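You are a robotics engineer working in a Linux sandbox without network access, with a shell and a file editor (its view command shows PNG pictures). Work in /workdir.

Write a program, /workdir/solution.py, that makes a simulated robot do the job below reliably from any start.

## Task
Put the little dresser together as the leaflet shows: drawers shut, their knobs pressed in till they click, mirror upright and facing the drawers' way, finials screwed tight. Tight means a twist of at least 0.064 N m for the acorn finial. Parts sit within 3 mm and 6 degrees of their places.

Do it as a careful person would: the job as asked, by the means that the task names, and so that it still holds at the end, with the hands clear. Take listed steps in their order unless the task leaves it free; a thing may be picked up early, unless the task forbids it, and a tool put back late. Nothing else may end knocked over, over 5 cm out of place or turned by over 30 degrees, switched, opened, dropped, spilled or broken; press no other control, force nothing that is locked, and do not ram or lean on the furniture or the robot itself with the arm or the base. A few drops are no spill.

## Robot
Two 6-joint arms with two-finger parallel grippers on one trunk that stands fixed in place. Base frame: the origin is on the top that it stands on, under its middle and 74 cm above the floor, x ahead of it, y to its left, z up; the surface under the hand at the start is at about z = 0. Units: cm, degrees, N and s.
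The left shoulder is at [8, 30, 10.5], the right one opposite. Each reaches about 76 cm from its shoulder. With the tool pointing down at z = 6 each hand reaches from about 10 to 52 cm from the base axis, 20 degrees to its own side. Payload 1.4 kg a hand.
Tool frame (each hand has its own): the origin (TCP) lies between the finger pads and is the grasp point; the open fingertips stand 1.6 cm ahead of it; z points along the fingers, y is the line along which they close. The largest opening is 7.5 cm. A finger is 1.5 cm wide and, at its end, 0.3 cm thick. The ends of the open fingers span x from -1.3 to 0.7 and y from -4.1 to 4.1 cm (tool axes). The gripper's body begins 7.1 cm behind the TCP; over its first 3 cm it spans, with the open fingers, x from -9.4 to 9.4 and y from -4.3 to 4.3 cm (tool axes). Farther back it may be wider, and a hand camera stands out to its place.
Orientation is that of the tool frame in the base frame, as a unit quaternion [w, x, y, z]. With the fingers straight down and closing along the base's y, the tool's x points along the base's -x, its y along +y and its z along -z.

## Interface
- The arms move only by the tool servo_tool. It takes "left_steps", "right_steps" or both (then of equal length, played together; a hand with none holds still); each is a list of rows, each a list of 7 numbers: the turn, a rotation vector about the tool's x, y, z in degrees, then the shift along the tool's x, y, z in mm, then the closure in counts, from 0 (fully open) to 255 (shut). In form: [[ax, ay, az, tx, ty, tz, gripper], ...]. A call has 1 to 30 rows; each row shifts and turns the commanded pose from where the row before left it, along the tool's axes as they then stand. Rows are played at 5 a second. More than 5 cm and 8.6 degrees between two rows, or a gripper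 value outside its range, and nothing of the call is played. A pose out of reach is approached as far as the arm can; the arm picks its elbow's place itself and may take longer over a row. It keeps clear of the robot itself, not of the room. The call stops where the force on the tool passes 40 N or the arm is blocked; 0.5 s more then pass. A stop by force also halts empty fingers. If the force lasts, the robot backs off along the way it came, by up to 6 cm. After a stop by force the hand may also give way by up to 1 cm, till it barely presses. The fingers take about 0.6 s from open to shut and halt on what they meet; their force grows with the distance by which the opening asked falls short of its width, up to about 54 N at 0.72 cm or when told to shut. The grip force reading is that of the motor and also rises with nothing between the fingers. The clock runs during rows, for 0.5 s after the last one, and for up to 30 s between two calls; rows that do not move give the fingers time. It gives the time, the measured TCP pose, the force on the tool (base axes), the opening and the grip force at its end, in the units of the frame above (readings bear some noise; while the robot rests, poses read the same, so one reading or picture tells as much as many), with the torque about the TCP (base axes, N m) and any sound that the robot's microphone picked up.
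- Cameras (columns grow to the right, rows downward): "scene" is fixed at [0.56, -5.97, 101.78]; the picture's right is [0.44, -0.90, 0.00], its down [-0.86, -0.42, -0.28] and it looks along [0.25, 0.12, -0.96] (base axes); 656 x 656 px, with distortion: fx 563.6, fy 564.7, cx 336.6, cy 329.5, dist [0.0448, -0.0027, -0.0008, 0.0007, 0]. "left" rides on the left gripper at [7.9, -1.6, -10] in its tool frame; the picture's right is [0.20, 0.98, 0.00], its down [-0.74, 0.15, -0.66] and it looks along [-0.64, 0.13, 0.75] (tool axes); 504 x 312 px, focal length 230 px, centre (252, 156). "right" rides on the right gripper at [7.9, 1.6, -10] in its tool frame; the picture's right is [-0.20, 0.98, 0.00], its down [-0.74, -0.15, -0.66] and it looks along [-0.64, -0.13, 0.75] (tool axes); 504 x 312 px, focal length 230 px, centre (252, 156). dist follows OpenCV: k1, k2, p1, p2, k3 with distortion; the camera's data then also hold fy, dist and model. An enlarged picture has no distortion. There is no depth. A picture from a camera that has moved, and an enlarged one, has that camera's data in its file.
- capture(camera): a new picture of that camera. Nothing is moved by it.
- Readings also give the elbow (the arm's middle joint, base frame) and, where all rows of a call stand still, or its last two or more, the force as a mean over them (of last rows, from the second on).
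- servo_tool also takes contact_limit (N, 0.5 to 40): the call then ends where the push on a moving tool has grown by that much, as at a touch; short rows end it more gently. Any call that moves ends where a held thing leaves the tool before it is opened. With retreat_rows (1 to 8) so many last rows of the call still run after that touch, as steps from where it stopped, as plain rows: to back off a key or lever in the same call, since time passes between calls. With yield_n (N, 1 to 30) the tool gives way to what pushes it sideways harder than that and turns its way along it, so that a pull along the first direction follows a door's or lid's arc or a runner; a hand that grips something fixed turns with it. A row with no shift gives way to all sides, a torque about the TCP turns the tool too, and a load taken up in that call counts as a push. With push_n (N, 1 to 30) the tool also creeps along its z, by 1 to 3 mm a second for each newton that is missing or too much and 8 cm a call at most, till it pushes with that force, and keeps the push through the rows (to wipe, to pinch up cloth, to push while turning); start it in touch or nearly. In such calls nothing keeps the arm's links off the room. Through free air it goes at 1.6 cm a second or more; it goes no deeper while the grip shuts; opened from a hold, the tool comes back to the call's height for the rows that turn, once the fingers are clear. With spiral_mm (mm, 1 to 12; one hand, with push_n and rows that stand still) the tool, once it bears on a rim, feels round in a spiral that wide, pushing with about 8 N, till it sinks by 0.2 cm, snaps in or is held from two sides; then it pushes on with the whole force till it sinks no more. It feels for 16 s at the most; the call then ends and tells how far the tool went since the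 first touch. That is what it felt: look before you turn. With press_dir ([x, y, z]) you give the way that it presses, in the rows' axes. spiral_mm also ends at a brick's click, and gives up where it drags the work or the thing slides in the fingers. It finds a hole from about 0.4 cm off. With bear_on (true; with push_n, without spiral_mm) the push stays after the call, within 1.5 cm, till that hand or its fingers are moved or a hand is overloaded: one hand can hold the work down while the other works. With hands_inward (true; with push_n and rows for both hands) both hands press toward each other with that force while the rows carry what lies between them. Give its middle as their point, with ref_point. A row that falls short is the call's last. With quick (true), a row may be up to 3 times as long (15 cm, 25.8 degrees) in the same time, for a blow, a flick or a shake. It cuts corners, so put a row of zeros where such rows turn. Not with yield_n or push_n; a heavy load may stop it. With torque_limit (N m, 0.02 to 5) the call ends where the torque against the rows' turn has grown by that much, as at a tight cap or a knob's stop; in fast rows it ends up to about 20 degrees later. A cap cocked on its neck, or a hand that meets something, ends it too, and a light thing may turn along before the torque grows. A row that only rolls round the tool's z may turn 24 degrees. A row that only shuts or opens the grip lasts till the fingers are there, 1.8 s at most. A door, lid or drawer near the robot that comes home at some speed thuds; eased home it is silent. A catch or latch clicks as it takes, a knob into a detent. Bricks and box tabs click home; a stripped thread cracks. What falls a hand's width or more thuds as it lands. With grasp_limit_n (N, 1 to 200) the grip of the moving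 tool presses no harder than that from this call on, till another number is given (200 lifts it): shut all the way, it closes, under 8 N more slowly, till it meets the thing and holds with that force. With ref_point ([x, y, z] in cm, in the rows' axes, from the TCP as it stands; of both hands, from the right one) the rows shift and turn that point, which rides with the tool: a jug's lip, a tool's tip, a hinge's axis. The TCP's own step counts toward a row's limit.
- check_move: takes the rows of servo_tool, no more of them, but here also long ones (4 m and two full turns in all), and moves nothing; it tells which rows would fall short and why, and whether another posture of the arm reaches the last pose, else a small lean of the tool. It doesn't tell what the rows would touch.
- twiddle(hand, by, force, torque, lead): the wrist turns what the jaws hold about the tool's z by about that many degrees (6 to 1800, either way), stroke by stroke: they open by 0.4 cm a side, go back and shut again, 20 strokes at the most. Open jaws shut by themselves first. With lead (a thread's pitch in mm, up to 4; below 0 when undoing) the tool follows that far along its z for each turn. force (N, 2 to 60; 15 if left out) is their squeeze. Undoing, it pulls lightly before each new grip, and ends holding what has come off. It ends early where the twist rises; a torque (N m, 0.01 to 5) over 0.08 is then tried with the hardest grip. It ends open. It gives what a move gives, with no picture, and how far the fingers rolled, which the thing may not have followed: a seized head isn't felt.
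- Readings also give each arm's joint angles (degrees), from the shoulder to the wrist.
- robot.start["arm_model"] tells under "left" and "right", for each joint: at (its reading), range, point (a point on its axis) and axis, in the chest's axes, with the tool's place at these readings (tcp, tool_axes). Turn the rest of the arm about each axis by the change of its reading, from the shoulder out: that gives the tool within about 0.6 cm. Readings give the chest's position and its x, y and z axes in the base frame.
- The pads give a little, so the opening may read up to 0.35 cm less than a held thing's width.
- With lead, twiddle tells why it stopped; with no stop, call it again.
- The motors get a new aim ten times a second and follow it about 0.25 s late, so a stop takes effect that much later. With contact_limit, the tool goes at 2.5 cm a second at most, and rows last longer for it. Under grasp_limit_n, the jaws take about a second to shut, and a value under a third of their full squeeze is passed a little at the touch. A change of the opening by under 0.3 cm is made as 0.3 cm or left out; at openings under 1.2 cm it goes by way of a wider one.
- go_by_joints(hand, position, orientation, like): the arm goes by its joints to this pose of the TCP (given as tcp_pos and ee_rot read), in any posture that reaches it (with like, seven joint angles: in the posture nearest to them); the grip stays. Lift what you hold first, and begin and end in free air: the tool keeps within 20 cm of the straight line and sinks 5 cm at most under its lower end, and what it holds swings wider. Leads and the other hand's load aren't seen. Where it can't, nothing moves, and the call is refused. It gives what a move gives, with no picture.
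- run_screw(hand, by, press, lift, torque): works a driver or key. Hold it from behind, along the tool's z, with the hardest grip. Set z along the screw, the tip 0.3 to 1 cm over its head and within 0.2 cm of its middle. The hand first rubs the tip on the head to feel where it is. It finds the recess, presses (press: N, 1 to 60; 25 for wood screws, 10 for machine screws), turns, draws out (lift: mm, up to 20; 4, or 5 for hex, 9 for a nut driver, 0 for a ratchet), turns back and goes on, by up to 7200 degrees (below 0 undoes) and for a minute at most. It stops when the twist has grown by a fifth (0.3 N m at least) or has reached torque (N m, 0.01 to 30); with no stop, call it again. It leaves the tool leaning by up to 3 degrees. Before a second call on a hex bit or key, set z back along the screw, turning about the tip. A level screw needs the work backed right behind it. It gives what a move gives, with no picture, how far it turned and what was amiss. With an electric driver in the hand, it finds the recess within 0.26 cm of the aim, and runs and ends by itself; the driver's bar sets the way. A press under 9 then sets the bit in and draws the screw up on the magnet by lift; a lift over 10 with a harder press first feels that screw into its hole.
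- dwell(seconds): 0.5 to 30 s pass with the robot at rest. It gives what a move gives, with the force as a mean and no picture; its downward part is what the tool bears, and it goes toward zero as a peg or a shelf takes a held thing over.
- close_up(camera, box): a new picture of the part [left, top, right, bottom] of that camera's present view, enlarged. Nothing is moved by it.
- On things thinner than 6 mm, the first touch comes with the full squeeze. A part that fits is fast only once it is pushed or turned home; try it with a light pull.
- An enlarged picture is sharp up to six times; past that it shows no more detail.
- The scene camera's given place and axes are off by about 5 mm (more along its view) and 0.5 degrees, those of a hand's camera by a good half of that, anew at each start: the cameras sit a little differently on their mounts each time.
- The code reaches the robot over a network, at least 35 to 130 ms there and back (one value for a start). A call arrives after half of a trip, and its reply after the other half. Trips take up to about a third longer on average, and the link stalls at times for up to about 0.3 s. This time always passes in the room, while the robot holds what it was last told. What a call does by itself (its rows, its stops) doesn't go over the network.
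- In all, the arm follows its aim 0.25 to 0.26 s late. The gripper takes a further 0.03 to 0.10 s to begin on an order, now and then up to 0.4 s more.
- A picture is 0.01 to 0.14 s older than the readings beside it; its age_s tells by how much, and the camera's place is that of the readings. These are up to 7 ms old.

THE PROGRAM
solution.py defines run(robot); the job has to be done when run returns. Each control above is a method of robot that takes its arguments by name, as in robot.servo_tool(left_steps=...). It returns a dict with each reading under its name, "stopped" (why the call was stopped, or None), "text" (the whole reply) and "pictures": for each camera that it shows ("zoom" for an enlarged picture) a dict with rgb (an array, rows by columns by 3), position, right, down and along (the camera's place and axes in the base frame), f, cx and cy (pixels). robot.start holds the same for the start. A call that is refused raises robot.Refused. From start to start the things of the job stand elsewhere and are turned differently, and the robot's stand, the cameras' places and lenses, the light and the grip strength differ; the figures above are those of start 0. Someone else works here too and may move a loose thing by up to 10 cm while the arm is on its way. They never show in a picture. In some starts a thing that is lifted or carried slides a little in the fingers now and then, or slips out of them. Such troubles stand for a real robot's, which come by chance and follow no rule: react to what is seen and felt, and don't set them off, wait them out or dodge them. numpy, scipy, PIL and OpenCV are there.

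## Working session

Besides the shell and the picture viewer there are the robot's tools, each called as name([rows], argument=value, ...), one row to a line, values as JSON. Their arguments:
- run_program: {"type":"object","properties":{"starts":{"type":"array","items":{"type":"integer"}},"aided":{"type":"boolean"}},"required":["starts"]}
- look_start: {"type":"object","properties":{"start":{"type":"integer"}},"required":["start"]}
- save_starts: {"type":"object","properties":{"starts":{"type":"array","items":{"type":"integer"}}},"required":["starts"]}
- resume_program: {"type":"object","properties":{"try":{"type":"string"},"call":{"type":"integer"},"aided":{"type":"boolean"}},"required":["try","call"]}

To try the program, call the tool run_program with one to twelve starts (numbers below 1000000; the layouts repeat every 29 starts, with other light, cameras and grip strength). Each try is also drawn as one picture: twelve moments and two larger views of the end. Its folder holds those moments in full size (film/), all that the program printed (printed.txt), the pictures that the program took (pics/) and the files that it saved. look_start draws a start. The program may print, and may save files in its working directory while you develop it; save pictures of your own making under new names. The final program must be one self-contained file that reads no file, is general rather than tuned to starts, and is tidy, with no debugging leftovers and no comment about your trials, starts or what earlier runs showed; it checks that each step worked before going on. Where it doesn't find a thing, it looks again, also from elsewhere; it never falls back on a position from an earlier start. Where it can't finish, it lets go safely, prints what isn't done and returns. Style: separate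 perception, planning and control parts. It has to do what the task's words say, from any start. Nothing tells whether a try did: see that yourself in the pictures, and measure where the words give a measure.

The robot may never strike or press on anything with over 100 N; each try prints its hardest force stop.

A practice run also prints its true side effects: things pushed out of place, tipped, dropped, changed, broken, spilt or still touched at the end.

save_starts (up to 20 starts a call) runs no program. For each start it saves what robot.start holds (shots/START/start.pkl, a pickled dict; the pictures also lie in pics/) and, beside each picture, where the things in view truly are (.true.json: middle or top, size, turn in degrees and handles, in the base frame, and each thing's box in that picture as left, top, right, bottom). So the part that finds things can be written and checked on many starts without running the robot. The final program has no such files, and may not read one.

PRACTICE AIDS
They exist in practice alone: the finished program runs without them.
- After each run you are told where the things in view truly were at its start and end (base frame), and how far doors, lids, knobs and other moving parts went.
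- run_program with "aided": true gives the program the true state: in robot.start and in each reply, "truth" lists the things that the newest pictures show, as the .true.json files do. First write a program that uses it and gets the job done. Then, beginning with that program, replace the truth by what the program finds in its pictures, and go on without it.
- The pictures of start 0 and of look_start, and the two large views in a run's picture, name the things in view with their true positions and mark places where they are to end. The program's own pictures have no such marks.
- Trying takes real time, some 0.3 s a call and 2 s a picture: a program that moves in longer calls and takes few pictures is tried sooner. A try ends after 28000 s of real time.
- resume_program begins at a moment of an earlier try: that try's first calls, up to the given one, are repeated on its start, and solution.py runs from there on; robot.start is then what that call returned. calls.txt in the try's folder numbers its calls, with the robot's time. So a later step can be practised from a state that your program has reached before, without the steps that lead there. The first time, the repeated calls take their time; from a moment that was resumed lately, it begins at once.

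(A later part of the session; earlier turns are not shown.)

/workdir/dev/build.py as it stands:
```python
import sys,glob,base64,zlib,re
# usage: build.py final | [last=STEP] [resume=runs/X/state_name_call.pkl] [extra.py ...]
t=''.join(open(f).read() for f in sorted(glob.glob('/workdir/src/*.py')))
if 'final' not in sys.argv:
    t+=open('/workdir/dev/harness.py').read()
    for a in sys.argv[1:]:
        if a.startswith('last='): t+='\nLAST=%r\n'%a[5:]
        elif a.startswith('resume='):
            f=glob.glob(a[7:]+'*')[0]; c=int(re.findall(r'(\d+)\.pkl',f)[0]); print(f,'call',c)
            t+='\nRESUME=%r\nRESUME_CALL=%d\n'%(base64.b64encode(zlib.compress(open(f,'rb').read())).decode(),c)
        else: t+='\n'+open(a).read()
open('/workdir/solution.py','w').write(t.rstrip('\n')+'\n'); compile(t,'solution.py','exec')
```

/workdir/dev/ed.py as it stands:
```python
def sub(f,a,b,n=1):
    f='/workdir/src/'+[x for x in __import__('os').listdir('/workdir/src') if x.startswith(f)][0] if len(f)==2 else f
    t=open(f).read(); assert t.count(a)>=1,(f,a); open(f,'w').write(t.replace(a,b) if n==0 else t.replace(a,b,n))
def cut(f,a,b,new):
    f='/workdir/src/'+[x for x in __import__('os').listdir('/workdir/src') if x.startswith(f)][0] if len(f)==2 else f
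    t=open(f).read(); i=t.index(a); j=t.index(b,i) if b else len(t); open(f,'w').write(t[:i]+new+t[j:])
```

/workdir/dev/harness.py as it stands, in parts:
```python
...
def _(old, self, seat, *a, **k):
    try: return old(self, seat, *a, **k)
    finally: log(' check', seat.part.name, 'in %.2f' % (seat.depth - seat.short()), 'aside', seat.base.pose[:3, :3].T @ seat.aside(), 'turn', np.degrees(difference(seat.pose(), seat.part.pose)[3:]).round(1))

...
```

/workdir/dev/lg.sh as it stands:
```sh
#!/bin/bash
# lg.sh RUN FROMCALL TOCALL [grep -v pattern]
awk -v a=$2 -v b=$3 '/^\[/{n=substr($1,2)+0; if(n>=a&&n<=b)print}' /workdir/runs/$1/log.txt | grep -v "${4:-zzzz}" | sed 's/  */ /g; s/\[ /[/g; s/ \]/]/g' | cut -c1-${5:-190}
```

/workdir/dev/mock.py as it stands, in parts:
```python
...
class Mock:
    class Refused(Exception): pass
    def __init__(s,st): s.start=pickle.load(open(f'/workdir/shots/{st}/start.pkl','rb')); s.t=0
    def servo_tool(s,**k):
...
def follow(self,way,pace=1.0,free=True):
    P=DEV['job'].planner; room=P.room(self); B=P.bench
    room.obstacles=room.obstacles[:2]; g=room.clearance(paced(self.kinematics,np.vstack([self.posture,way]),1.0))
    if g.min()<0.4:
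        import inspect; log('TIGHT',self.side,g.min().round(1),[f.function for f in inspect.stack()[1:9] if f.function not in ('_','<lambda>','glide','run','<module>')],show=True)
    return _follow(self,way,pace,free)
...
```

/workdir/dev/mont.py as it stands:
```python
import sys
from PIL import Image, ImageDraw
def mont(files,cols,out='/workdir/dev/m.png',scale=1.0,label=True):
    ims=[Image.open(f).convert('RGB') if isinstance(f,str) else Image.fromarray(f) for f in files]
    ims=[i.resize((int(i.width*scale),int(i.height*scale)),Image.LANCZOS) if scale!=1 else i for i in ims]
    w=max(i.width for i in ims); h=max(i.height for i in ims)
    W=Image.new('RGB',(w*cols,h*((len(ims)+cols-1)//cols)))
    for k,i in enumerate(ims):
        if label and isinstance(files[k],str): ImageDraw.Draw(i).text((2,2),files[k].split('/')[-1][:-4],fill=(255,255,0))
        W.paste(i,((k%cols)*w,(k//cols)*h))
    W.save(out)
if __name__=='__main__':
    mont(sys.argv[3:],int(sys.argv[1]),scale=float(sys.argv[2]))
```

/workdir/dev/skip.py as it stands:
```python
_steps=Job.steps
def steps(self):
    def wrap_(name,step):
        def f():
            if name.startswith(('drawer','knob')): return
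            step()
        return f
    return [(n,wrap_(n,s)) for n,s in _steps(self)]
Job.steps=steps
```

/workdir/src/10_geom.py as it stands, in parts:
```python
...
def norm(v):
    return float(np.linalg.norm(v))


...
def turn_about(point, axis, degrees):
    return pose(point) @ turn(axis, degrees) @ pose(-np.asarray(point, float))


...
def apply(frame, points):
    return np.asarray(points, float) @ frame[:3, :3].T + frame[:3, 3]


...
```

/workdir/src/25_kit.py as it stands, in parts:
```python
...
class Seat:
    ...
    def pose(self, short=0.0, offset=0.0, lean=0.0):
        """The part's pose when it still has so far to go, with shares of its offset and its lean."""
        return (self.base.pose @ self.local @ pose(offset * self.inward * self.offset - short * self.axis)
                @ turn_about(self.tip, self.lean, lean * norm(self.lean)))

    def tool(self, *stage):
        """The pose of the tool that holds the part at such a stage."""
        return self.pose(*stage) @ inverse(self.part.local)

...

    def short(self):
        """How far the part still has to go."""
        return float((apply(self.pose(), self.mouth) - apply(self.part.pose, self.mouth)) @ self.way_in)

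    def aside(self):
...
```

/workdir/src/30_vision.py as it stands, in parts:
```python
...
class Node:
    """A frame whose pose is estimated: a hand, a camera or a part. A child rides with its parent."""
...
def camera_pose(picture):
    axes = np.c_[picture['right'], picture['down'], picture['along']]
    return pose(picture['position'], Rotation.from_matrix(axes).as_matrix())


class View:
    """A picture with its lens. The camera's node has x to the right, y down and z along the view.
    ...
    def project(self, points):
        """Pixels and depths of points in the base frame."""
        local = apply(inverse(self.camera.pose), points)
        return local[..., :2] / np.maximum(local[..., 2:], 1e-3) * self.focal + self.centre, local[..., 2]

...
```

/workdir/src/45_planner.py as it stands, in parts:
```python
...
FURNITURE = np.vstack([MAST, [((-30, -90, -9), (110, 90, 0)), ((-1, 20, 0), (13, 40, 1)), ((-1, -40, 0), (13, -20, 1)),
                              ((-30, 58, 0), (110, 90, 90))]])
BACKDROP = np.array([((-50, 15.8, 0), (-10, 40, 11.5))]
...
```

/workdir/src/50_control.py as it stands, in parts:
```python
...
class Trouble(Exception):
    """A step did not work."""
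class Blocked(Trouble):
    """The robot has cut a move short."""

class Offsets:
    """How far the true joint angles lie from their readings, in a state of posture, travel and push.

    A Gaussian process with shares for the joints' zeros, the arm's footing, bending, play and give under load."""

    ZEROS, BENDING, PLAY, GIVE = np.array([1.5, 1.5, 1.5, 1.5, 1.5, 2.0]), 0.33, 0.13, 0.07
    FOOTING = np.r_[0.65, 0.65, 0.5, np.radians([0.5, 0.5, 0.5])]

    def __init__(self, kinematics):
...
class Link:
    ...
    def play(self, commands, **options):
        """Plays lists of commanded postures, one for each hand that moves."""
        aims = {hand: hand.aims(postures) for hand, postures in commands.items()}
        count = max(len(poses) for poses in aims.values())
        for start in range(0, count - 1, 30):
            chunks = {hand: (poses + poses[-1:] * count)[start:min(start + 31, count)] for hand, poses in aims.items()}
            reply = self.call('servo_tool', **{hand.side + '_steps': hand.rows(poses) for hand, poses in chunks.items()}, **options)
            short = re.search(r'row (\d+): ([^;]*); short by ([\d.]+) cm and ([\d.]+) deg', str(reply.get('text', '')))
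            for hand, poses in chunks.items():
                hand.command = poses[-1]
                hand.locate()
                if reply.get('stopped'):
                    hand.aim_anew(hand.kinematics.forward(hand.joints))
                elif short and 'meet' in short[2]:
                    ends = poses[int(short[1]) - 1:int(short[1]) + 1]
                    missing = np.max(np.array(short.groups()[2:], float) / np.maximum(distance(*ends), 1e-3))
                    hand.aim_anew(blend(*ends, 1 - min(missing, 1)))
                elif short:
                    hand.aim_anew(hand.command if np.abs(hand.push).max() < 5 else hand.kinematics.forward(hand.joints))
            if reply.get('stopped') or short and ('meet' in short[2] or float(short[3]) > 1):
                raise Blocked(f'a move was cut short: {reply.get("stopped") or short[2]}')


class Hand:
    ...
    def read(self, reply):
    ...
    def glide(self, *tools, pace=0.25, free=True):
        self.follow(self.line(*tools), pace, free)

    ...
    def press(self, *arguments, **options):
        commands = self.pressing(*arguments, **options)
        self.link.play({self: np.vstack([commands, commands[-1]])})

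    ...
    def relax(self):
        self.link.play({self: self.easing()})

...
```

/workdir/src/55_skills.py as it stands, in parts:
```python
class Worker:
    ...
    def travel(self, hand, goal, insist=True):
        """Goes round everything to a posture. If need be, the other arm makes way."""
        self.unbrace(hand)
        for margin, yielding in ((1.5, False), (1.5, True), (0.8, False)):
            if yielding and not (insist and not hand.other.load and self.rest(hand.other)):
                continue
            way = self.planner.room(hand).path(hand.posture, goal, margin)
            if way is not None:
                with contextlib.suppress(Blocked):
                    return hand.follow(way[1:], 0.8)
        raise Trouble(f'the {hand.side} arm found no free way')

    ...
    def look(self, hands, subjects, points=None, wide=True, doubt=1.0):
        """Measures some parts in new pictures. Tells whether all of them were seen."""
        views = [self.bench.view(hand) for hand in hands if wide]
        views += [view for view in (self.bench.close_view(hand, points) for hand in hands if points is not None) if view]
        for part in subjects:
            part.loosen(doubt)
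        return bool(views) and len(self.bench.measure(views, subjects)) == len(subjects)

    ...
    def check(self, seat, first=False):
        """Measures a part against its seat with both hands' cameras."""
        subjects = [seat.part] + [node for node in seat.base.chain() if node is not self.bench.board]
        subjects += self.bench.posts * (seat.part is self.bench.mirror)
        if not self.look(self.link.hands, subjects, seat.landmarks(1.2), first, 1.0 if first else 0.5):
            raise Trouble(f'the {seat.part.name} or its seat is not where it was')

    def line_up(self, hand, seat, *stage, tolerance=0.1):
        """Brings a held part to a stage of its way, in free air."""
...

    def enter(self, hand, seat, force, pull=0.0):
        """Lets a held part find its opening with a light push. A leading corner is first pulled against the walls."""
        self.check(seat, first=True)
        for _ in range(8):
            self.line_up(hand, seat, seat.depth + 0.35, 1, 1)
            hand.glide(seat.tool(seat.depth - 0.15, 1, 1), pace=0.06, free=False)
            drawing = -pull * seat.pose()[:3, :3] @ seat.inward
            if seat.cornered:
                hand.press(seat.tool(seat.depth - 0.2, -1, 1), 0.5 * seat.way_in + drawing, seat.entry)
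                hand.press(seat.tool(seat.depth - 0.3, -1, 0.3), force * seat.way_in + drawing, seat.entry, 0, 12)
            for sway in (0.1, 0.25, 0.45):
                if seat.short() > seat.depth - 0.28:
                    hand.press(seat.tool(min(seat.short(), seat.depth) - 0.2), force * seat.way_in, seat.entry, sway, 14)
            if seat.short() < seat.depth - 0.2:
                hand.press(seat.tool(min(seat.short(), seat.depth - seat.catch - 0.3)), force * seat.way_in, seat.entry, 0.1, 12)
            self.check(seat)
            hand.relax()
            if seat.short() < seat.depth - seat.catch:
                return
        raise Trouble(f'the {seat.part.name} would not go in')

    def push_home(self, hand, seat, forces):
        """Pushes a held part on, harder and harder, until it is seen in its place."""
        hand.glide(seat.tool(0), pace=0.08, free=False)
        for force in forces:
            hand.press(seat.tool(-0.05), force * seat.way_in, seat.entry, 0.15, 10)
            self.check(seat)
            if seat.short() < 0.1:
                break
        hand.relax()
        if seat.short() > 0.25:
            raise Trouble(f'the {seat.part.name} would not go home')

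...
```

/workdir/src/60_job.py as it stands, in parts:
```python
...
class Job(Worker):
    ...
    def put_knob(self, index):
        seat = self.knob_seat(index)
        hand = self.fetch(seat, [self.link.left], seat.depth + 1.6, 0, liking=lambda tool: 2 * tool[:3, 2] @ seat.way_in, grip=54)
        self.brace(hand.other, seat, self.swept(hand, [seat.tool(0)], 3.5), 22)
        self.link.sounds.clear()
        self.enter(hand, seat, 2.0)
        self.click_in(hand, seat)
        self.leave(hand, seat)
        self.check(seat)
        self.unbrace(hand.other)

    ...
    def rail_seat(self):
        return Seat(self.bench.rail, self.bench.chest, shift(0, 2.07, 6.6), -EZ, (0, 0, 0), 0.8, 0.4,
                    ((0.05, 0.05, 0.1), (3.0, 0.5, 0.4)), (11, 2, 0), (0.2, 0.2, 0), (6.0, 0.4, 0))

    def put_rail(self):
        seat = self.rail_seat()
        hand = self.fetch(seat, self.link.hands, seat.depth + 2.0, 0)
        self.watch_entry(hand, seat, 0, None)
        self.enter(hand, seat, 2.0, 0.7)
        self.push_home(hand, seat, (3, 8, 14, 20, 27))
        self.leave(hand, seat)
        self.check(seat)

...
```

```bash
cd /workdir; dev/lg.sh 027_start17 176 200 'zzz' 400 | head -30; tail -6 runs/027_start17/calls.txt | cut -c1-300; ls runs/027_start17/film | tail -3
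```

```text
[176 296s] travel right to [33.62 0.46 28.03] q [37. 13. -28. -21. 37. 40.] left [0. -0.11 -0.03 -0.99 0.1 -0.07] cpu 0.4
[177 301s] REPLY ['the left forearm leant on something, up to 57 N', 'hardest press of base, trunk or arm so far: 56 N', 'stops so far: 1', 'stopped in row 17 (left hand): the arm was blocked (forearm on something outside); the commanded pose is now the measured one'] stopped in row 17 (left hand): the arm was blocked (forearm on something outside); the commanded pose is now the measured one ['the
[178 302s] REPLY ['the left forearm leant on something, up to 14 N', 'hardest press of base, trunk or arm so far: 56 N', 'stops so far: 1'] None ['the left forearm leant on something, up to 14 N', 'hardest press of base, trunk or arm so far', 'stops so far']
[178 302s] AIM ANEW left [-30.91 11.26 1.52 -25.49 14.23 -0.27] -> [0. 0. 0. 0. 0. -0.16]
[179 303s] REPLY ['the left forearm leant on something, up to 47 N', 'hardest press of base, trunk or arm so far: 56 N', 'stops so far: 2', 'stopped in row 6 (left hand): the arm was blocked (forearm on something outside); the commanded pose is now the measured one'] stopped in row 6 (left hand): the arm was blocked (forearm on something outside); the commanded pose is now the measured one ['the l
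[180 304s] REPLY ['the left forearm leant on something, up to 21 N', 'hardest press of base, trunk or arm so far: 56 N', 'stops so far: 2'] None ['the left forearm leant on something, up to 21 N', 'hardest press of base, trunk or arm so far', 'stops so far']
[180 304s] AIM ANEW left [-37.31 27.27 6.54 -42.33 29.7 14.03] -> [0. 0. 0. 0. 0. 0.]
[180 304s] FAILED mirror Trouble('the left arm found no free way')
[180 304s] Traceback (most recent call last):
[180 304s] end pics 58 cpu 18 wall 540
175 292.9 s servo_tool
176 296.4 s servo_tool
177 300.7 s servo_tool
178 301.5 s go_by_joints
179 303.4 s servo_tool
180 304.1 s go_by_joints
09_224s.png
10_263s.png
11_304s.png
```

```bash
cd /workdir; cat dev/lib.py | head -60; python3 - <<'EOF'
import cv2
a=cv2.imread('runs/027_start17/film.png'); print(a.shape)
a=cv2.imread('runs/027_start17/film/11_304s.png'); print(a.shape)
EOF
```

```text
import sys,pickle,json,time,os,glob
sys.path.insert(0,'/workdir/dev')
for _f in sorted(glob.glob('/workdir/src/*.py')): exec(compile(open(_f).read(),_f,'exec'))
OFFLINE=True
exec(compile(open('/workdir/dev/harness.py').read(),'/workdir/dev/harness.py','exec'))
from mont import mont
np.set_printoptions(precision=2,suppress=True,linewidth=200)
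def campose(p):
    R=Rotation.from_matrix(np.c_[p['right'],p['down'],p['along']]).as_matrix(); return pose(p['position'],R)
def draw(view,nodes,scene,up=1,im=None):
    im=cv2.resize(view.rgb,None,fx=up,fy=up,interpolation=cv2.INTER_CUBIC) if im is None else im
    for n in nodes:
        o=Outline(view,n,scene,spacing=6/up,most=3000)
        if len(o.points)==0: continue
        for u in o.in_picture()[0]:
            x,y=np.round((u+0.5)*up-0.5).astype(int); im[y,x]=(255,255,0) if im[y,x].mean()<150 else (255,0,0)
    return im
MAKE={'little teal chest':'chest','little drawer':'drawer','scalloped rail':'rail','mirror post':'post','arched mirror':'mirror','brass drawer knob':'knob','acorn finial':'finial','dresser project board':'board'}
def truepose(t):
    k=MAKE[t['name']]; c=np.array(t['centre'],float); F=flat(*c,t['yaw'])
    if k=='board': return F@shift(z=-1.4)
    if k=='chest': return F@shift(z=-4.3)
    if k=='drawer': return F@turn(EX,-1.8)@shift(y=-4.3)
    if k=='rail': return F@shift(z=-1.75)
    if k=='post': return F@shift(-0.5,0,-7.75)
    if k=='mirror': return F@shift(z=-7.2)
    if k=='knob': return F@turn(EX,-90)@shift(z=0.7)
    if k=='finial': return F@turn(EX,t['tilt'])@shift(z=-1.7)
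def things(start):
    out=[]
    for c in ('scene','left','right'):
        for t in json.load(open(f'/workdir/shots/{start}/pics/000_{c}.true.json'))['things']:
            if t['name'] in MAKE and not any(t['centre']==o['centre'] and t['name']==o['name'] for o in out): out.append(t)
    return out
def why(room,q):
    arm,gr,fi,tools=room.body.spheres(np.atleast_2d(q),room.gap)
    for nm,s in (('arm',arm[:,3:]),('gripper',gr),('fingers',fi)):
        g=[round(float(box_gaps(s,[o])[0]),1) for o in room.obstacles]; print(nm,g,'other',bead_gaps(s,room.others).round(1),'self',bead_gaps(s,arm[:,:9]).round(1))
from PIL import Image
def load_measure(run,call):
    run=run if '/' in run else '/workdir/runs/'+run
    job,views,subjects=loads(open(f'{run}/m{call:04d}.pkl','rb').read(),None,None); DEV['job']=job
    for v in views:
        m=dict(v.meta); m['rgb']=np.array(Image.open(f"{run}/pics/{m['file']}.png" if m['file'].startswith('000') else f"{run}/p{m['file']}.png").convert('RGB')); size=v.size
        View.__init__(v,m,v.camera,v.screens); v.meta=m
    return job,views,subjects
(1000, 1280, 3)
(400, 640, 3)
```

View /workdir/runs/027_start17/film/11_304s.png

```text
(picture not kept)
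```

```bash
cd /workdir/dev; cat > t24.py <<'EOF'
from lib import *
ims=[]
for st in (17,0,5,12):
    S=pickle.load(open(f'/workdir/shots/{st}/start.pkl','rb')); p=S['pictures']['scene']
    v=View(p,Node('c',camera_pose(p))); im=v.rgb.copy()
    for y,c in ((45,(255,0,0)),(50,(255,255,0)),(55,(0,255,0)),(60,(0,255,255))):
        px=v.project(np.array([(x,y,0) for x in range(-20,80,4)]))[0]
        for u in px: cv2.circle(im,tuple(int(a) for a in u),1,c,-1)
    for x in (-10,-5,0):
        px=v.project(np.array([(x,y,0) for y in range(-50,50,4)]))[0]
        for u in px: cv2.circle(im,tuple(int(a) for a in u),1,(255,0,255),-1)
    cv2.putText(im,str(st),(5,20),0,0.7,(255,255,0)); ims.append(im)
mont(ims[:2],2,'/workdir/dev/m.png')
for st in range(20):
    T=json.load(open(f'/workdir/shots/{st}/pics/000_scene.true.json'))['things']
    print(st,[(t['name'][:9],np.round(t['centre'][:2],1).tolist()) for t in T if any(w in t['name'] for w in ('shirt','board','dresser leaf'))])
EOF
python3 t24.py
```

```text
0 [('yellow t-', [58.9, 20.6]), ('dresser l', [58.4, -11.0]), ('dresser p', [28.7, 3.8])]
1 [('yellow t-', [58.9, 20.6]), ('dresser l', [59.1, -9.8]), ('dresser p', [30.6, 4.1])]
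2 [('yellow t-', [58.9, 20.6]), ('dresser l', [59.3, -10.2]), ('dresser p', [30.0, 2.5])]
3 [('yellow t-', [63.9, 15.6]), ('dresser p', [35.4, 0.9]), ('dresser l', [64.1, -16.9])]
4 [('yellow t-', [58.9, 20.6]), ('dresser l', [58.7, -13.6]), ('dresser p', [30.4, 6.2])]
5 [('yellow t-', [63.9, 15.6]), ('dresser p', [34.5, -0.4]), ('dresser l', [63.0, -14.7])]
6 [('yellow t-', [58.9, 20.6]), ('dresser l', [59.5, -14.4]), ('dresser p', [30.0, 5.5])]
7 [('yellow t-', [58.9, 20.6]), ('dresser l', [57.6, -10.6]), ('dresser p', [30.0, 5.5])]
8 [('yellow t-', [58.9, 20.6]), ('dresser l', [57.6, -11.8]), ('dresser p', [30.0, 5.5])]
9 [('yellow t-', [63.9, 20.6]), ('dresser l', [62.5, -12.5]), ('dresser p', [32.5, 5.0])]
10 [('dresser l', [59.5, -18.8]), ('yellow t-', [63.9, 15.6]), ('dresser p', [31.8, 1.1])]
11 [('yellow t-', [63.9, 15.6]), ('dresser p', [33.5, 2.1]), ('dresser l', [63.0, -19.0])]
12 [('yellow t-', [58.9, 20.6]), ('dresser l', [58.6, -12.2]), ('dresser p', [30.0, 2.1])]
13 [('yellow t-', [58.9, 20.6]), ('dresser l', [57.4, -10.7]), ('dresser p', [30.7, 6.1])]
14 [('yellow t-', [58.9, 20.6]), ('dresser l', [59.5, -13.1]), ('dresser p', [30.0, 5.5])]
15 [('yellow t-', [58.9, 20.6]), ('dresser l', [58.0, -13.9]), ('dresser p', [29.5, 5.8])]
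16 [('yellow t-', [58.9, 20.6]), ('dresser l', [57.9, -13.0]), ('dresser p', [30.0, 5.5])]
17 [('dresser l', [57.6, -18.3]), ('yellow t-', [58.9, 15.6]), ('dresser p', [30.5, -1.3])]
18 [('yellow t-', [58.9, 20.6]), ('dresser l', [58.4, -12.8]), ('dresser p', [30.0, 5.5])]
19 [('dresser l', [63.0, -19.0]), ('yellow t-', [63.9, 15.6]), ('dresser p', [33.6, -1.3])]
```

View /workdir/dev/m.png

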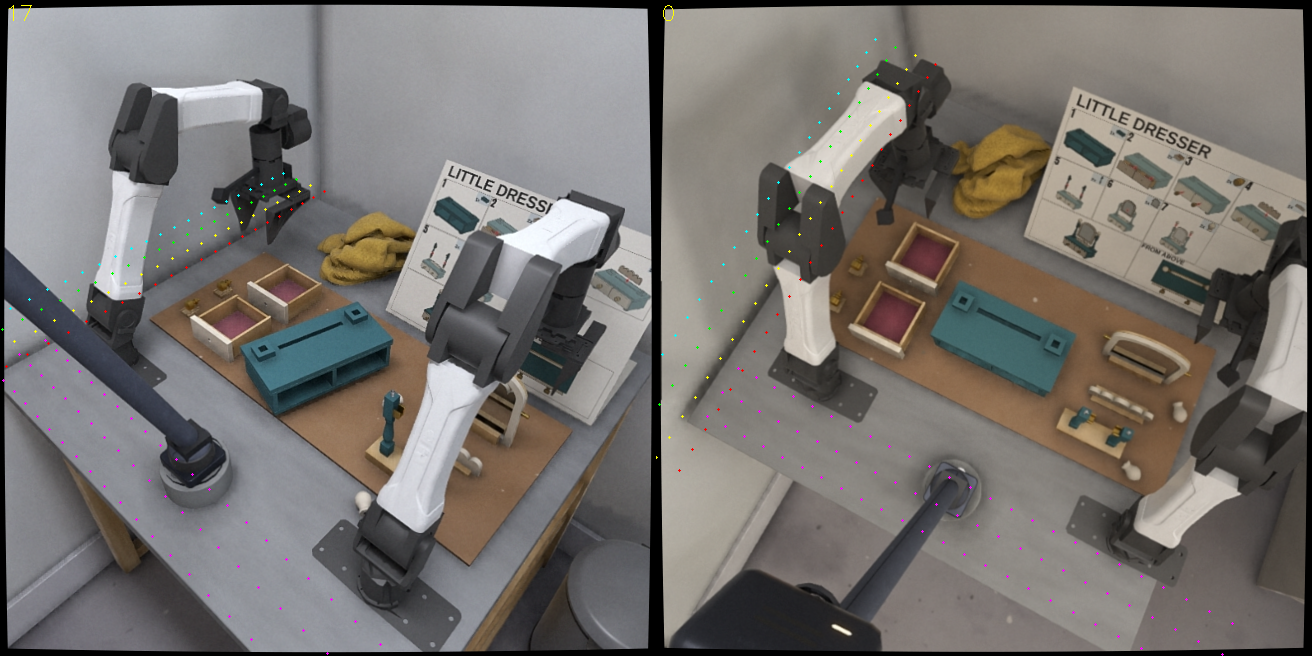

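```bash
cd /workdir/dev; cat > e1.py <<'EOF'
from ed import *
sub('45', "((-30, 58, 0), (110, 90, 90))", "((-30, 45, 0), (110, 90, 90))")
sub('25', """        return (self.base.pose @ self.local @ pose(offset * self.inward * self.offset - short * self.axis)
                @ turn_about(self.tip, self.lean, lean * norm(self.lean)))
""", """        leaning = self.lean * lean
        return (self.base.pose @ self.local @ pose(offset * self.inward * self.offset - short * self.axis)
                @ turn_about(self.tip, leaning, norm(leaning)))
""")
sub('25', '''    def short(self):
        """How far the part still has to go."""
        return float((apply(self.pose(), self.mouth) - apply(self.part.pose, self.mouth)) @ self.way_in)
''', '''    def short(self, point=None):
        """How far the part, or a point of it, still has to go."""
        point = self.mouth if point is None else point
        return float((apply(self.pose(), point) - apply(self.part.pose, point)) @ self.way_in)
''')
cut('55', "    def enter(", "    def push_home(", '''    def enter(self, hand, seat, force):
        """Lets a held part find its opening, with a light push that sways more and more."""
        self.check(seat, first=True)
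        for _ in range(8):
            self.line_up(hand, seat, seat.depth + 0.35, 1, 1)
            hand.glide(seat.tool(seat.depth - 0.15, 1, 1), pace=0.06, free=False)
            if seat.cornered and not self.hook_in(hand, seat, force):
                hand.relax()
                continue
            for sway in (0.1, 0.25, 0.45):
                if seat.short() > seat.depth - 0.28:
                    hand.press(seat.tool(min(seat.short(), seat.depth) - 0.2), force * seat.way_in, seat.entry, sway, 14)
            if seat.depth - seat.catch - 0.1 < seat.short() < seat.depth - 0.2:
                hand.press(seat.tool(seat.depth - seat.catch - 0.3), force * seat.way_in, seat.entry, 0.1, 12)
            self.check(seat)
            hand.relax()
            if seat.short() < seat.depth - seat.catch:
                return
        raise Trouble(f'the {seat.part.name} would not go in')

    def hook_in(self, hand, seat, force):
        """Draws a leading corner against the walls, sinks it and sets the part straight. Tells whether it sank."""
        tip, drawing = apply(seat.pose(seat.depth), seat.tip), -0.15 * force * seat.pose()[:3, :3] @ seat.inward
        hand.press(seat.tool(seat.depth - 0.2, -0.8, 1), 0.15 * force * seat.way_in + drawing, tip)
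        for sway in (0.0, 0.2):
            if seat.short(seat.tip) > seat.depth - 0.4:
                hand.press(seat.tool(seat.depth - 0.55, -0.8, np.array([0.7, 1, 1])), 0.75 * force * seat.way_in + drawing, tip, sway, 10)
        self.check(seat)
        sank = seat.short(seat.tip) < seat.depth - 0.3
        if sank:
            hand.press(seat.tool(seat.depth - 0.65, -0.8), force * seat.way_in + drawing, seat.entry, 0, 12)
        return sank

''')
sub('60', "self.enter(hand, seat, 2.0, 0.7)", "self.enter(hand, seat, 2.0)", 0)
sub('60', "(11, 2, 0), (0.2, 0.2, 0)", "(11, 3.2, 0), (0.2, 0.2, 0)")
sub('55', """            if way is not None:
                with contextlib.suppress(Blocked):
                    return hand.follow(way[1:], 0.8)
""", """            if way is not None:
                with contextlib.suppress(Guarded):
                    return hand.follow(way[1:], 0.8)
""")
sub('50', '''class Offsets:''', '''class Guarded(Blocked):
    """The robot has cut a move short to keep clear of itself."""


class Offsets:''')
sub('50', """            if reply.get('stopped') or short and ('meet' in short[2] or float(short[3]) > 1):
                raise Blocked(f'a move was cut short: {reply.get("stopped") or short[2]}')
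""", """            if reply.get('stopped'):
                raise Blocked(f'a move was stopped: {reply["stopped"]}')
            if short and ('meet' in short[2] or float(short[3]) > 1):
                raise Guarded(f'a move was cut short: {short[2]}')
""")
t=open('harness.py').read()
t=t.replace("'in %.2f' % (seat.depth - seat.short()),","'in %.2f tip %.2f' % (seat.depth - seat.short(), seat.depth - seat.short(seat.tip)),")
open('harness.py','w').write(t)
EOF
python3 e1.py; cd ..; cat dev/mk.sh; dev/mk.sh "" 0 1 2 3 4 5 6 7 8 9 10 11 12 13 14 15 16 17 18 19 2>&1 | cut -c1-200;  python3 dev/build.py last=mirror dev/skip.py
```

```text
#!/bin/bash
# mk.sh "extras" starts...
x=$1; shift; a=(); b=(); i=0; for s in "$@"; do if ((i++%2)); then b+=($s); else a+=($s); fi; done
cd /workdir/dev; (python3 mock.py $x ${a[@]} > /tmp/a.txt 2>&1 & python3 mock.py $x ${b[@]} > /tmp/b.txt 2>&1; wait)
cat /tmp/a.txt /tmp/b.txt | sed 's/\[[0-9]* [0-9]*s\] TIGHT [a-z]* \(0.[0-3]\|-0.[0-2]\) .*//' | tr -d '\n' | sed 's/wall [0-9]*/\n/g; s/  */ /g; s/\[ /[/g; s/ \]/]/g' | tr -d "'" | cut -c1-${W:-700}
0 [76 172s] TIGHT left 0.4 [settle, take, take][114 257s] TIGHT left 0.4 [settle, take, take][229 535s] end pics 118 cpu 11 
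 [230 542s] end pics 118 cpu 10 
 [242 573s] end pics 121 cpu 17 
 [232 546s] end pics 118 cpu 10 
 [235 566s] end pics 118 cpu 12 
 [232 540s] end pics 118 cpu 10 
 [28 63s] TIGHT right -0.5 [travel, brace, put_drawer][235 549s] end pics 121 cpu 10 
 [232 568s] end pics 118 cpu 13 
 [232 546s] end pics 118 cpu 11 
 [235 566s] end pics 118 cpu 13 
 [231 536s] end pics 118 cpu 11 
 [232 544s] end pics 118 cpu 10 
 [231 541s] end pics 118 cpu 11 
 [244 583s] end pics 121 cpu 14 
 [226 532s] end pics 118 cpu 9 
 [229 534s] end pics 118 cpu 9 
 [233 558s] end pics 118 cpu 15 
 [241 570s] end pics 121 cpu 10 
 [228 526s] end pics 118 cpu 8 
 [229 531s] end pics 118 cpu 9 
```

run_program(starts=[0,17,7])

```text
start 0: the program ran to its end; ended at 408 s after 290 calls; force stops 0; side effects: mini mirror is still touched; picture: runs/028_start0/film.png
truly, at the start (base frame, cm): little teal chest middle [26.8, 3.8, 4.9], turned -90.0 degrees; little drawer middle [21.5, 24.2, 2.8], turned -90.0 degrees; little drawer middle [35.0, 24.3, 2.8], turned -90.0 degrees; scalloped rail middle [26.4, -19.7, 2.4], turned -90.0 degrees; mirror post middle [19.3, -14.3, 8.4], turned -90.0 degrees; mirror post middle [19.4, -20.3, 8.4], turned 90.0 degrees; arched mirror middle [34.4, -19.7, 7.8], turned -90.0 degrees; brass drawer knob middle [20.7, 35.3, 2.4], turned -90.0 degrees; brass drawer knob middle [28.7, 35.3, 2.4], turned -90.0 degrees; acorn finial middle [16.5, -26.1, 1.8], turned 158.0 degrees; acorn finial middle [29.7, -29.8, 1.8], turned 124.0 degrees; yellow t-shirt middle [58.9, 20.6, 3.5], its own corners (two of the hem, then the upper outer ends) [[61.3, 14.6, 0.1], [56.6, 19.7, 0.1], [60.0, 31.2, 0.1], [62.8, 23.0, 0.1]], the middle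 of its top edge [61.0, 22.2, 7.7], 17% lying open; dresser leaflet middle [58.4, -11.0, 13.3], turned -90.0 degrees; dresser project board middle [28.7, 3.8, 1.4], turned -90.0 degrees
truly, at the end (base frame, cm): little teal chest middle [35.0, 3.6, 4.9], turned -91.0 degrees; little drawer middle [21.5, 24.2, 2.8], turned -90.0 degrees; little drawer middle [35.0, 24.3, 2.8], turned -90.0 degrees; mirror post middle [37.2, 11.8, 15.0], turned -91.0 degrees; mirror post middle [36.9, -4.8, 15.0], turned 89.0 degrees; arched mirror middle [34.2, 3.1, 21.6], turned -91.0 degrees; brass drawer knob middle [20.7, 35.3, 2.4], turned -90.0 degrees; brass drawer knob middle [28.7, 35.3, 2.4], turned -90.0 degrees; acorn finial middle [16.5, -26.1, 1.8], turned 158.0 degrees; acorn finial middle [29.7, -29.8, 1.8], turned 124.0 degrees; dresser project board middle [28.7, 3.8, 1.4], turned -90.0 degrees; dresser leaflet middle [58.4, -11.0, 13.3], turned -90.0 degrees; yellow t-shirt middle [58.9, 20.6, 3.5], its own corners (two of the hem, then the upper outer ends) [[61.3, 14.6, 0.1], [56.6, 19.7, 0.1], [60.0, 31.2, 0.1], [62.8, 23.0, 0.1]], the middle of its top edge [61.0, 22.2, 7.7], 17% lying open
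[290 407s] FAILED mirror Trouble('the mirror or its seat is not where it was')
[290 407s] end pics 106 cpu 27 wall 887

start 17: the program ran to its end; ended at 410 s after 286 calls; force stops 0; side effects: mini mirror is still touched; picture: runs/028_start17/film.png
truly, at the start (base frame, cm): little teal chest middle [27.0, 1.1, 4.9], turned -18.0 degrees; little drawer middle [23.7, 19.3, 2.8], turned -91.0 degrees; little drawer middle [37.2, 19.1, 2.8], turned -91.0 degrees; scalloped rail middle [27.7, -24.8, 2.4], turned -91.0 degrees; mirror post middle [20.8, -19.2, 8.4], turned -91.0 degrees; arched mirror middle [35.7, -24.9, 7.8], turned -91.0 degrees; brass drawer knob middle [23.2, 30.3, 2.4], turned -91.0 degrees; brass drawer knob middle [31.2, 30.2, 2.4], turned -91.0 degrees; acorn finial middle [12.6, -21.1, 1.2], turned 139.0 degrees; acorn finial middle [29.4, -13.1, 1.8], turned -109.0 degrees; dresser leaflet middle [57.6, -18.3, 13.3], turned -90.0 degrees; yellow t-shirt middle [58.9, 15.6, 3.5], its own corners (two of the hem, then the upper outer ends) [[61.3, 9.6, 0.1], [56.6, 14.7, 0.1], [60.0, 26.2, 0.1], [62.8, 18.0, 0.1]], the middle of its top edge [61.0, 17.2, 7.7], 17% lying open; dresser project board middle [30.5, -1.3, 1.4], turned -91.0 degrees
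truly, at the end (base frame, cm): little teal chest middle [34.8, -1.7, 4.9], turned -91.0 degrees; little drawer middle [23.7, 19.3, 2.8], turned -91.0 degrees; little drawer middle [37.2, 19.1, 2.8], turned -91.0 degrees; scalloped rail middle [36.8, -1.8, 8.9], turned -91.0 degrees; mirror post middle [36.6, -10.0, 15.0], turned 90.0 degrees; arched mirror middle [33.1, -1.9, 22.2], turned -91.0 degrees; brass drawer knob middle [23.2, 30.3, 2.4], turned -91.0 degrees; brass drawer knob middle [31.2, 30.2, 2.4], turned -91.0 degrees; acorn finial middle [12.6, -21.1, 1.2], turned 139.0 degrees; dresser project board middle [30.5, -1.3, 1.4], turned -91.0 degrees; dresser leaflet middle [57.6, -18.3, 13.3], turned -90.0 degrees; yellow t-shirt middle [58.9, 15.6, 3.5], its own corners (two of the hem, then the upper outer ends) [[61.3, 9.6, 0.1], [56.6, 14.7, 0.1], [60.0, 26.2, 0.1], [62.8, 18.0, 0.1]], the middle of its top edge [61.0, 17.2, 7.7], 17% lying open
[286 409s] FAILED mirror Trouble('the mirror or its seat is not where it was')
[286 409s] end pics 104 cpu 26 wall 911

start 7: the program ran to its end; ended at 473 s after 336 calls; force stops 0; side effects: mini post1 is still touched; picture: runs/028_start7/film.png
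truly, at the start (base frame, cm): little teal chest middle [26.4, 2.3, 4.9], turned 90.0 degrees; little drawer middle [22.9, 26.0, 2.8], turned -90.0 degrees; little drawer middle [36.4, 26.0, 2.8], turned -90.0 degrees; scalloped rail middle [27.5, -18.0, 2.4], turned -90.0 degrees; mirror post middle [20.5, -12.5, 8.4], turned -90.0 degrees; mirror post middle [20.5, -18.5, 8.4], turned 90.0 degrees; arched mirror middle [35.5, -18.0, 7.8], turned -90.0 degrees; brass drawer knob middle [22.3, 37.0, 2.4], turned -90.0 degrees; brass drawer knob middle [30.3, 37.0, 2.4], turned -90.0 degrees; acorn finial middle [12.6, -18.4, 1.2], turned -35.0 degrees; acorn finial middle [28.7, -33.7, 1.2], turned -53.0 degrees; yellow t-shirt middle [58.9, 20.6, 3.5], its own corners (two of the hem, then the upper outer ends) [[61.3, 14.6, 0.1], [56.6, 19.7, 0.1], [60.0, 31.2, 0.1], [62.8, 23.0, 0.1]], the middle of its top edge [61.0, 22.2, 7.7], 17% lying open; dresser leaflet middle [57.6, -10.6, 13.3], turned -89.0 degrees; dresser project board middle [30.0, 5.5, 1.4], turned -90.0 degrees; armchair leaflet middle [44.5, -21.6, -21.2], turned 0.0 degrees; doll armchair middle [14.0, -21.5, -21.8], turned -90.0 degrees
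truly, at the end (base frame, cm): little teal chest middle [34.7, 5.3, 4.9], turned -89.0 degrees; little drawer middle [22.9, 26.0, 2.8], turned -90.0 degrees; little drawer middle [44.9, 18.5, 2.7], turned -59.0 degrees; scalloped rail middle [36.7, 5.4, 8.9], turned -89.0 degrees; mirror post middle [36.6, 13.7, 15.0], turned -91.0 degrees; mirror post middle [35.6, -3.7, 17.0], turned 92.0 degrees; arched mirror middle [35.5, -18.0, 7.8], turned -90.0 degrees; brass drawer knob middle [22.3, 37.0, 2.4], turned -90.0 degrees; brass drawer knob middle [30.3, 37.0, 2.4], turned -90.0 degrees; acorn finial middle [12.6, -18.4, 1.2], turned -35.0 degrees; acorn finial middle [28.7, -33.7, 1.2], turned -53.0 degrees; dresser project board middle [30.0, 5.5, 1.4], turned -90.0 degrees; dresser leaflet middle [57.6, -10.6, 13.3], turned -89.0 degrees; yellow t-shirt middle [59.0, 20.7, 3.5], its own corners (two of the hem, then the upper outer ends) [[61.3, 14.6, 0.1], [56.6, 19.7, 0.1], [60.0, 31.3, 0.1], [62.8, 23.0, 0.1]], the middle of its top edge [61.2, 22.2, 7.7], 16% lying open; doll armchair middle [14.0, -21.5, -21.8], turned -90.0 degrees
[336 473s] FAILED post1 Trouble('the post would not go in')
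[336 473s] end pics 119 cpu 32 wall 1162
```

```bash
cd /workdir; for r in 0 17 7; do echo "--- $r"; grep -h "check\|== \|REPLY\|take " runs/028_start$r/log.txt | sed 's/  */ /g; s/\[ /[/g' | awk '/== /{printf "\n%s ", $0; next} /check/{printf "%s/%s ", $6, $8; next} {print}' | cut -c1-420; done; dev/lg.sh 028_start0 280 300 'zz' 260 | head
```

```text
--- 0

[0 0s] == survey 
[0 0s] == chest [0 0s] take chest left z [-0. 0. -1.] x [-0. 1. 0.] depth 1.0 score 13.53
[12 26s] take chest left z [0. -0. -1.] x [0.01 1. -0. ] depth 1.0 score 2.53

[24 38s] == drawer0 
[24 38s] == drawer1 
[24 38s] == knob0 
[24 38s] == knob1 
[24 38s] == rail [24 38s] take rail right z [-0. 0.42 -0.91] x [0. -0.91 -0.42] depth 0.7 score 6.61
-2.00/-1.99 -0.54/-0.12 -0.67/-0.26 -0.74/-0.36 -0.44/-0.02 -0.81/-0.38 -0.40/-0.02 -0.69/-0.30 -0.89/-0.46 -0.39/-0.02 -1.22/-0.77 -0.97/-0.54 -1.05/-0.62 0.16/0.54 0.59/0.53 0.85/0.83 0.85/0.87 
[128 180s] == post0 [128 180s] take post right z [-0. 0.71 -0.71] x [0. -0.71 -0.71] depth 0.3 score 6.74
-2.62/-2.60 0.00/0.14 -0.60/-0.45 -0.12/0.02 -0.96/-0.81 -0.55/-0.40 0.00/0.14 -0.21/-0.06 -0.31/-0.17 -0.08/0.04 -0.87/-0.72 -0.43/-0.28 0.58/0.72 0.81/0.81 1.96/1.96 1.97/1.97 
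[222 298s] == post1 [222 298s] take post right z [-0. 0.64 -0.77] x [0. -0.77 -0.64] depth 0.3 score 6.75
-1.04/-1.06 -0.54/-0.39 -0.69/-0.54 -0.48/-0.33 0.28/0.41 0.97/0.96 1.97/1.97 1.98/1.97 
[272 368s] == mirror [272 368s] take mirror right z [-0.01 0.77 -0.64] x [-0. -0.64 -0.77] depth 0.3 score 6.46
-0.31/-0.45 / check/ 
--- 17

[0 0s] == survey 
[0 0s] == chest [0 0s] take chest left z [0. 0. -1.] x [-0.95 0.3 -0. ] depth 1.0 score 19.51

[13 29s] == drawer0 
[13 29s] == drawer1 
[13 29s] == knob0 
[13 29s] == knob1 
[13 29s] == rail [13 29s] take rail right z [0. 0.42 -0.91] x [-0.01 -0.91 -0.42] depth 0.7 score 6.65
-2.26/-2.28 -0.32/0.00 -0.74/-0.32 -0.52/-0.10 -0.92/-0.45 -0.47/-0.08 -0.81/-0.37 -0.44/-0.08 -0.65/-0.23 -0.18/0.21 -0.73/-0.31 -0.23/0.16 -0.68/-0.26 -0.07/0.35 0.73/0.72 0.82/0.81 0.82/0.82 
[114 167s] == post0 [114 167s] take post right z [0. 0.71 -0.71] x [-0. -0.71 -0.71] depth 0.3 score 6.65
-0.73/-0.74 -0.39/-0.24 -0.15/-0.03 -0.79/-0.63 -0.80/-0.64 -0.69/-0.54 0.62/0.75 1.18/1.17 1.93/1.93 1.95/1.95 
[177 252s] == post1 [177 252s] take post right z [0.71 -0. -0.71] x [-0.71 0. -0.71] depth 1.0 score 6.09
-1.44/-1.43 -0.39/-0.25 -0.56/-0.42 0.04/0.18 -0.15/-0.01 -0.50/-0.36 -0.05/0.08 -0.68/-0.53 -0.62/-0.47 0.05/0.17 -0.50/-0.35 0.33/0.45 0.79/0.78 1.96/1.95 1.95/1.95 
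[267 365s] == mirror [267 365s] take mirror right z [0.02 0.77 -0.64] x [0.02 -0.64 -0.77] depth 0.3 score 5.98
-0.82/-0.82 / check/ 
--- 7

[0 0s] == survey 
[0 0s] == chest [0 0s] take chest left z [0. 0. -1.] x [-1. -0.01 -0. ] depth 1.25 score 42.46
[13 34s] take chest left z [0. 0. -1.] x [-0.39 0.92 0. ] depth 1.0 score 6.58

[25 52s] == drawer0 
[25 52s] == drawer1 
[25 52s] == knob0 
[25 52s] == knob1 
[25 52s] == rail [25 52s] take rail right z [-0. 0.42 -0.91] x [0. -0.91 -0.42] depth 0.7 score 6.52
-1.68/-1.72 -0.27/0.10 -0.63/-0.23 -0.41/-0.01 -0.60/-0.19 -1.01/-0.59 -0.68/-0.29 -0.45/-0.01 -0.59/-0.17 -0.94/-0.51 -0.42/-0.03 -0.65/-0.24 -0.68/-0.28 -0.41/-0.02 -0.67/-0.26 -0.73/-0.34 -0.91/-0.50 0.13/0.54 0.76/0.75 0.84/0.85 0.85/0.86 
[146 208s] == post0 [146 208s] take post left z [0. -0.94 -0.34] x [-0. 0.34 -0.94] depth 0.3 score 6.53
-1.22/-1.25 -0.40/-0.25 -0.62/-0.46 -0.55/-0.40 -0.05/0.08 -0.37/-0.23 -0.75/-0.59 -0.54/-0.40 0.23/0.36 0.73/0.75 1.92/1.91 1.93/1.93 
[209 300s] == post1 [209 300s] take post right z [-0. 0.64 -0.77] x [0. -0.77 -0.64] depth 0.3 score 6.99
-0.87/-0.88 -0.51/-0.36 -0.47/-0.32 -0.50/-0.35 -0.17/-0.03 -0.41/-0.27 -0.17/-0.03 -0.55/-0.40 -0.54/-0.40 -0.19/-0.04 -0.45/-0.31 -0.09/0.06 -0.36/-0.22 -0.60/-0.46 -0.18/-0.03 -0.38/-0.24 -0.18/-0.04 -0.62/-0.46 -0.20/-0.06 -0.43/-0.28 -0.44/-0.29 -0.21/-0.06 
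[280 380s] glide right want [-0. -0.06 -3.35 3.41 0. 0.] left [0.1 -0.17 -0.39 -0.07 -0. -0.08] err [0.13 0.05 0.25]
[281 382s] glide right want [0.1 0. -4.43 3.8 -0. -0.08] left [-0.21 -0.02 0.18 -0.86 0.01 -0.14] err [0.29 -0.1 -0.07]
[281 382s] near limit left [0.5 -17.2 -13.8 -3.4 -1.4 -3.4]
[283 390s] travel left to [27.68 30.15 19.53] q [0. -28. 22. -24. 0. 0.] left [0.36 0.07 0.28 0.21 -1.08 -0.34] cpu 0.1
[285 400s] travel right to [33.65 3.09 27.93] q [41. 16. -33. -22. 35. 35.] left [0.41 -0.42 -0.59 -0.48 0.01 -0.76] cpu 0.4
[286 407s] travel left to [27.34 1.12 23.77] q [-66. -21. 28. -69. 24. -22.] left [0.02 -0.03 0.14 -0.81 0.72 0.] cpu 0.3
[290 407s] measure 4 mirror ev 0.71/1219 mv 0.10/0.1 chest ev 0.00/0 mv 0.00/0.0 ABSENT post ev 0.00/0 mv 0.00/0.0 ABSENT post ev 0.00/0 mv 0.00/0.0 ABSENT hands 0.23/0.5 0.14/0.2 cpu 0.5
[290 407s] check mirror in -0.31 tip -0.45 aside [0.46 -2.79 -0.] turn [-0.4 -1. -0.3]
[290 407s] FAILED mirror Trouble('the mirror or its seat is not where it was')
[290 407s] Traceback (most recent call last):
```

```bash
cd /workdir; dev/lg.sh 028_start7 226 275 'measure' 150 | head -50; cat dev/mont.py
```

```text
[226 342s] glide right want [-1.4 -14.87 23.8 -19.74 2.48 -0.44] left [-0.33 -0.16 0.23 -0.07 -0.13 0.22] err [0.13 -0.23 -0.04]
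[227 343s] glide right want [-0.33 -0.16 0.23 -0.07 -0.13 0.22] left [-0.12 0.16 0.1 0.09 0.16 0.15] err [0.01 -0.04 -0.16]
[228 344s] glide right want [-0.12 0.16 0.1 0.09 0.16 0.15] left [-0.02 -0.04 -0.19 0.27 0.08 0.16] err [-0.04 -0.02 0.1]
[230 344s] check post in -0.51 tip -0.36 aside [-0.14 0.61 0.] turn [-7.5 -7.3 -0.6]
[231 346s] glide right want [0.34 0.23 -0.55 1.09 0.08 0.35] left [-0.06 -0.18 0.09 -0.12 0.09 -0.2] err [-0.01 -0.02 0.09]
[233 346s] check post in -0.47 tip -0.32 aside [-0.05 0.45 0.] turn [-7.2 -6.9 -0.2]
[234 348s] glide right want [0.25 -0.05 -0.04 0.21 0.14 -0.09] left [0.27 -0.06 0.06 -0.13 0.04 0.01] err [-0.11 0.16 0.02]
[235 349s] glide right want [0.27 -0.06 0.06 -0.13 0.04 0.01] left [0.16 -0.05 0.06 0.16 0.12 0.01] err [-0.16 0.07 -0.02]
[236 350s] glide right want [0.16 -0.05 0.06 0.16 0.12 0.01] left [-0.06 -0.05 0.15 0.04 0.01 -0.01] err [-0.03 -0.06 -0.07]
[238 350s] check post in -0.50 tip -0.35 aside [-0.19 0.28 0.] turn [-7.2 -7. -0.2]
[239 352s] glide right want [-0.07 -0.15 1.27 -0.87 0.24 0.23] left [-0.06 -0.04 0.57 -0.42 0.14 0.03] err [-0.01 -0.01 -0.23]
[240 355s] press right [-0.3 -0.3 -0.3] () moved [-0.14 -0.19 -0.06] turned [0.2 -0.5 -0.1]
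[241 358s] press right [-0.3 -0.3 -1.5] (0.0, 10) moved [-0.14 -0.05 -0.04] turned [0.5 -0.7 -0.2]
[242 360s] press right [-0.3 -0.3 -1.5] (0.2, 10) moved [-0.08 0.07 0.] turned [0.5 -0.4 -0.1]
[244 360s] check post in -0.17 tip -0.03 aside [-0.14 -0.04 0.] turn [-5.6 -7.6 -0.1]
[246 363s] glide right want [0.77 -0.69 0.17 -0.44 -1.5 -0.22] left [-0.08 -0.17 0.27 -0.18 0.1 0.27] err [0.01 -0.04 -0.01]
[248 363s] check post in -0.41 tip -0.27 aside [-0.13 0.15 0.] turn [-6.7 -6.6 -0.3]
[249 366s] glide right want [-0.13 -0.56 1.81 -1.52 0.36 0.36] left [0.15 -0.02 0.57 -0.19 0.16 0.2] err [-0.16 0.06 -0.28]
[250 368s] press right [-0.3 -0.3 -0.3] () moved [-0.35 -0.21 -0.08] turned [0.1 -0.4 -0.1]
[251 371s] press right [-0.3 -0.3 -1.5] (0.0, 10) moved [-0.27 -0.06 -0.04] turned [0.3 -0.5 -0.3]
[252 374s] press right [-0.3 -0.3 -1.5] (0.2, 10) moved [-0.05 0.04 -0.04] turned [0.2 -0.5 0.]
[254 374s] check post in -0.17 tip -0.03 aside [0.05 -0.2 0.] turn [-5.5 -7.4 0.]
[256 377s] glide right want [0.92 -0.6 0.23 -1.01 -1.53 -0.48] left [0.19 0.13 0.23 0.05 -0.44 -0.3] err [-0.07 -0.02 -0.28]
[257 378s] glide right want [0.19 0.13 0.23 0.05 -0.44 -0.3] left [-0.02 0.05 -0.1 0.25 0.09 0.21] err [-0.04 -0.02 -0.]
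[259 378s] check post in -0.55 tip -0.40 aside [-0.08 0.39 0.] turn [-7.3 -7. -0.3]
[260 380s] glide right want [0.14 0.19 -0.2 0.38 0.23 0.15] left [-0.18 -0.21 0.42 -0.21 0.25 0.14] err [-0.02 -0.08 -0.06]
[262 380s] check post in -0.54 tip -0.40 aside [-0.22 0.25 0.] turn [-7. -6.8 -0.2]
[263 382s] glide right want [-0.18 -0.43 1.82 -1.32 0.36 0.28] left [0.09 0.09 0.45 -0.09 0.15 0.] err [-0.14 0.04 -0.3]
[264 385s] press right [-0.3 -0.3 -0.3] () moved [-0.18 -0.05 -0.06] turned [0.5 -1. 0.1]
[265 387s] press right [-0.3 -0.3 -1.5] (0.0, 10) moved [-0.21 -0.07 -0.08] turned [0.7 -1.1 0.]
[266 390s] press right [-0.3 -0.3 -1.5] (0.2, 10) moved [-0.03 0.07 -0.01] turned [0.6 -1. 0.2]
[268 390s] check post in -0.19 tip -0.04 aside [-0.26 0.02 -0.] turn [-6. -7.8 0.2]
[270 393s] glide right want [0.64 -0.44 -0.28 -0.06 -1.49 -0.42] left [0. 0.18 -0.08 -0.08 -0.06 -0.03] err [0.08 0.03 -0.06]
[271 394s] glide right want [0. 0.18 -0.08 -0.08 -0.06 -0.03] left [0. 0.2 -0.28 0.13 -0.05 -0.03] err [0.07 0.03 0.01]
[273 394s] check post in -0.45 tip -0.31 aside [-0.08 0.16 -0.] turn [-7. -6.9 -0.]
[274 396s] glide right want [0.07 -0.1 1.22 -1.22 0.05 -0.11] left [0.07 -0.08 0.19 0.39 0.14 0.21] err [-0.22 -0.04 -0.12]
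[275 399s] press right [-0.3 -0.3 -0.3] () moved [-0.02 -0.21 0.05] turned [0.2 -1.1 0.2]
import sys
from PIL import Image, ImageDraw
def mont(files,cols,out='/workdir/dev/m.png',scale=1.0,label=True):
    ims=[Image.open(f).convert('RGB') if isinstance(f,str) else Image.fromarray(f) for f in files]
    ims=[i.resize((int(i.width*scale),int(i.height*scale)),Image.LANCZOS) if scale!=1 else i for i in ims]
    w=max(i.width for i in ims); h=max(i.height for i in ims)
    W=Image.new('RGB',(w*cols,h*((len(ims)+cols-1)//cols)))
    for k,i in enumerate(ims):
        if label and isinstance(files[k],str): ImageDraw.Draw(i).text((2,2),files[k].split('/')[-1][:-4],fill=(255,255,0))
        W.paste(i,((k%cols)*w,(k//cols)*h))
    W.save(out)
if __name__=='__main__':
    mont(sys.argv[3:],int(sys.argv[1]),scale=float(sys.argv[2]))
```

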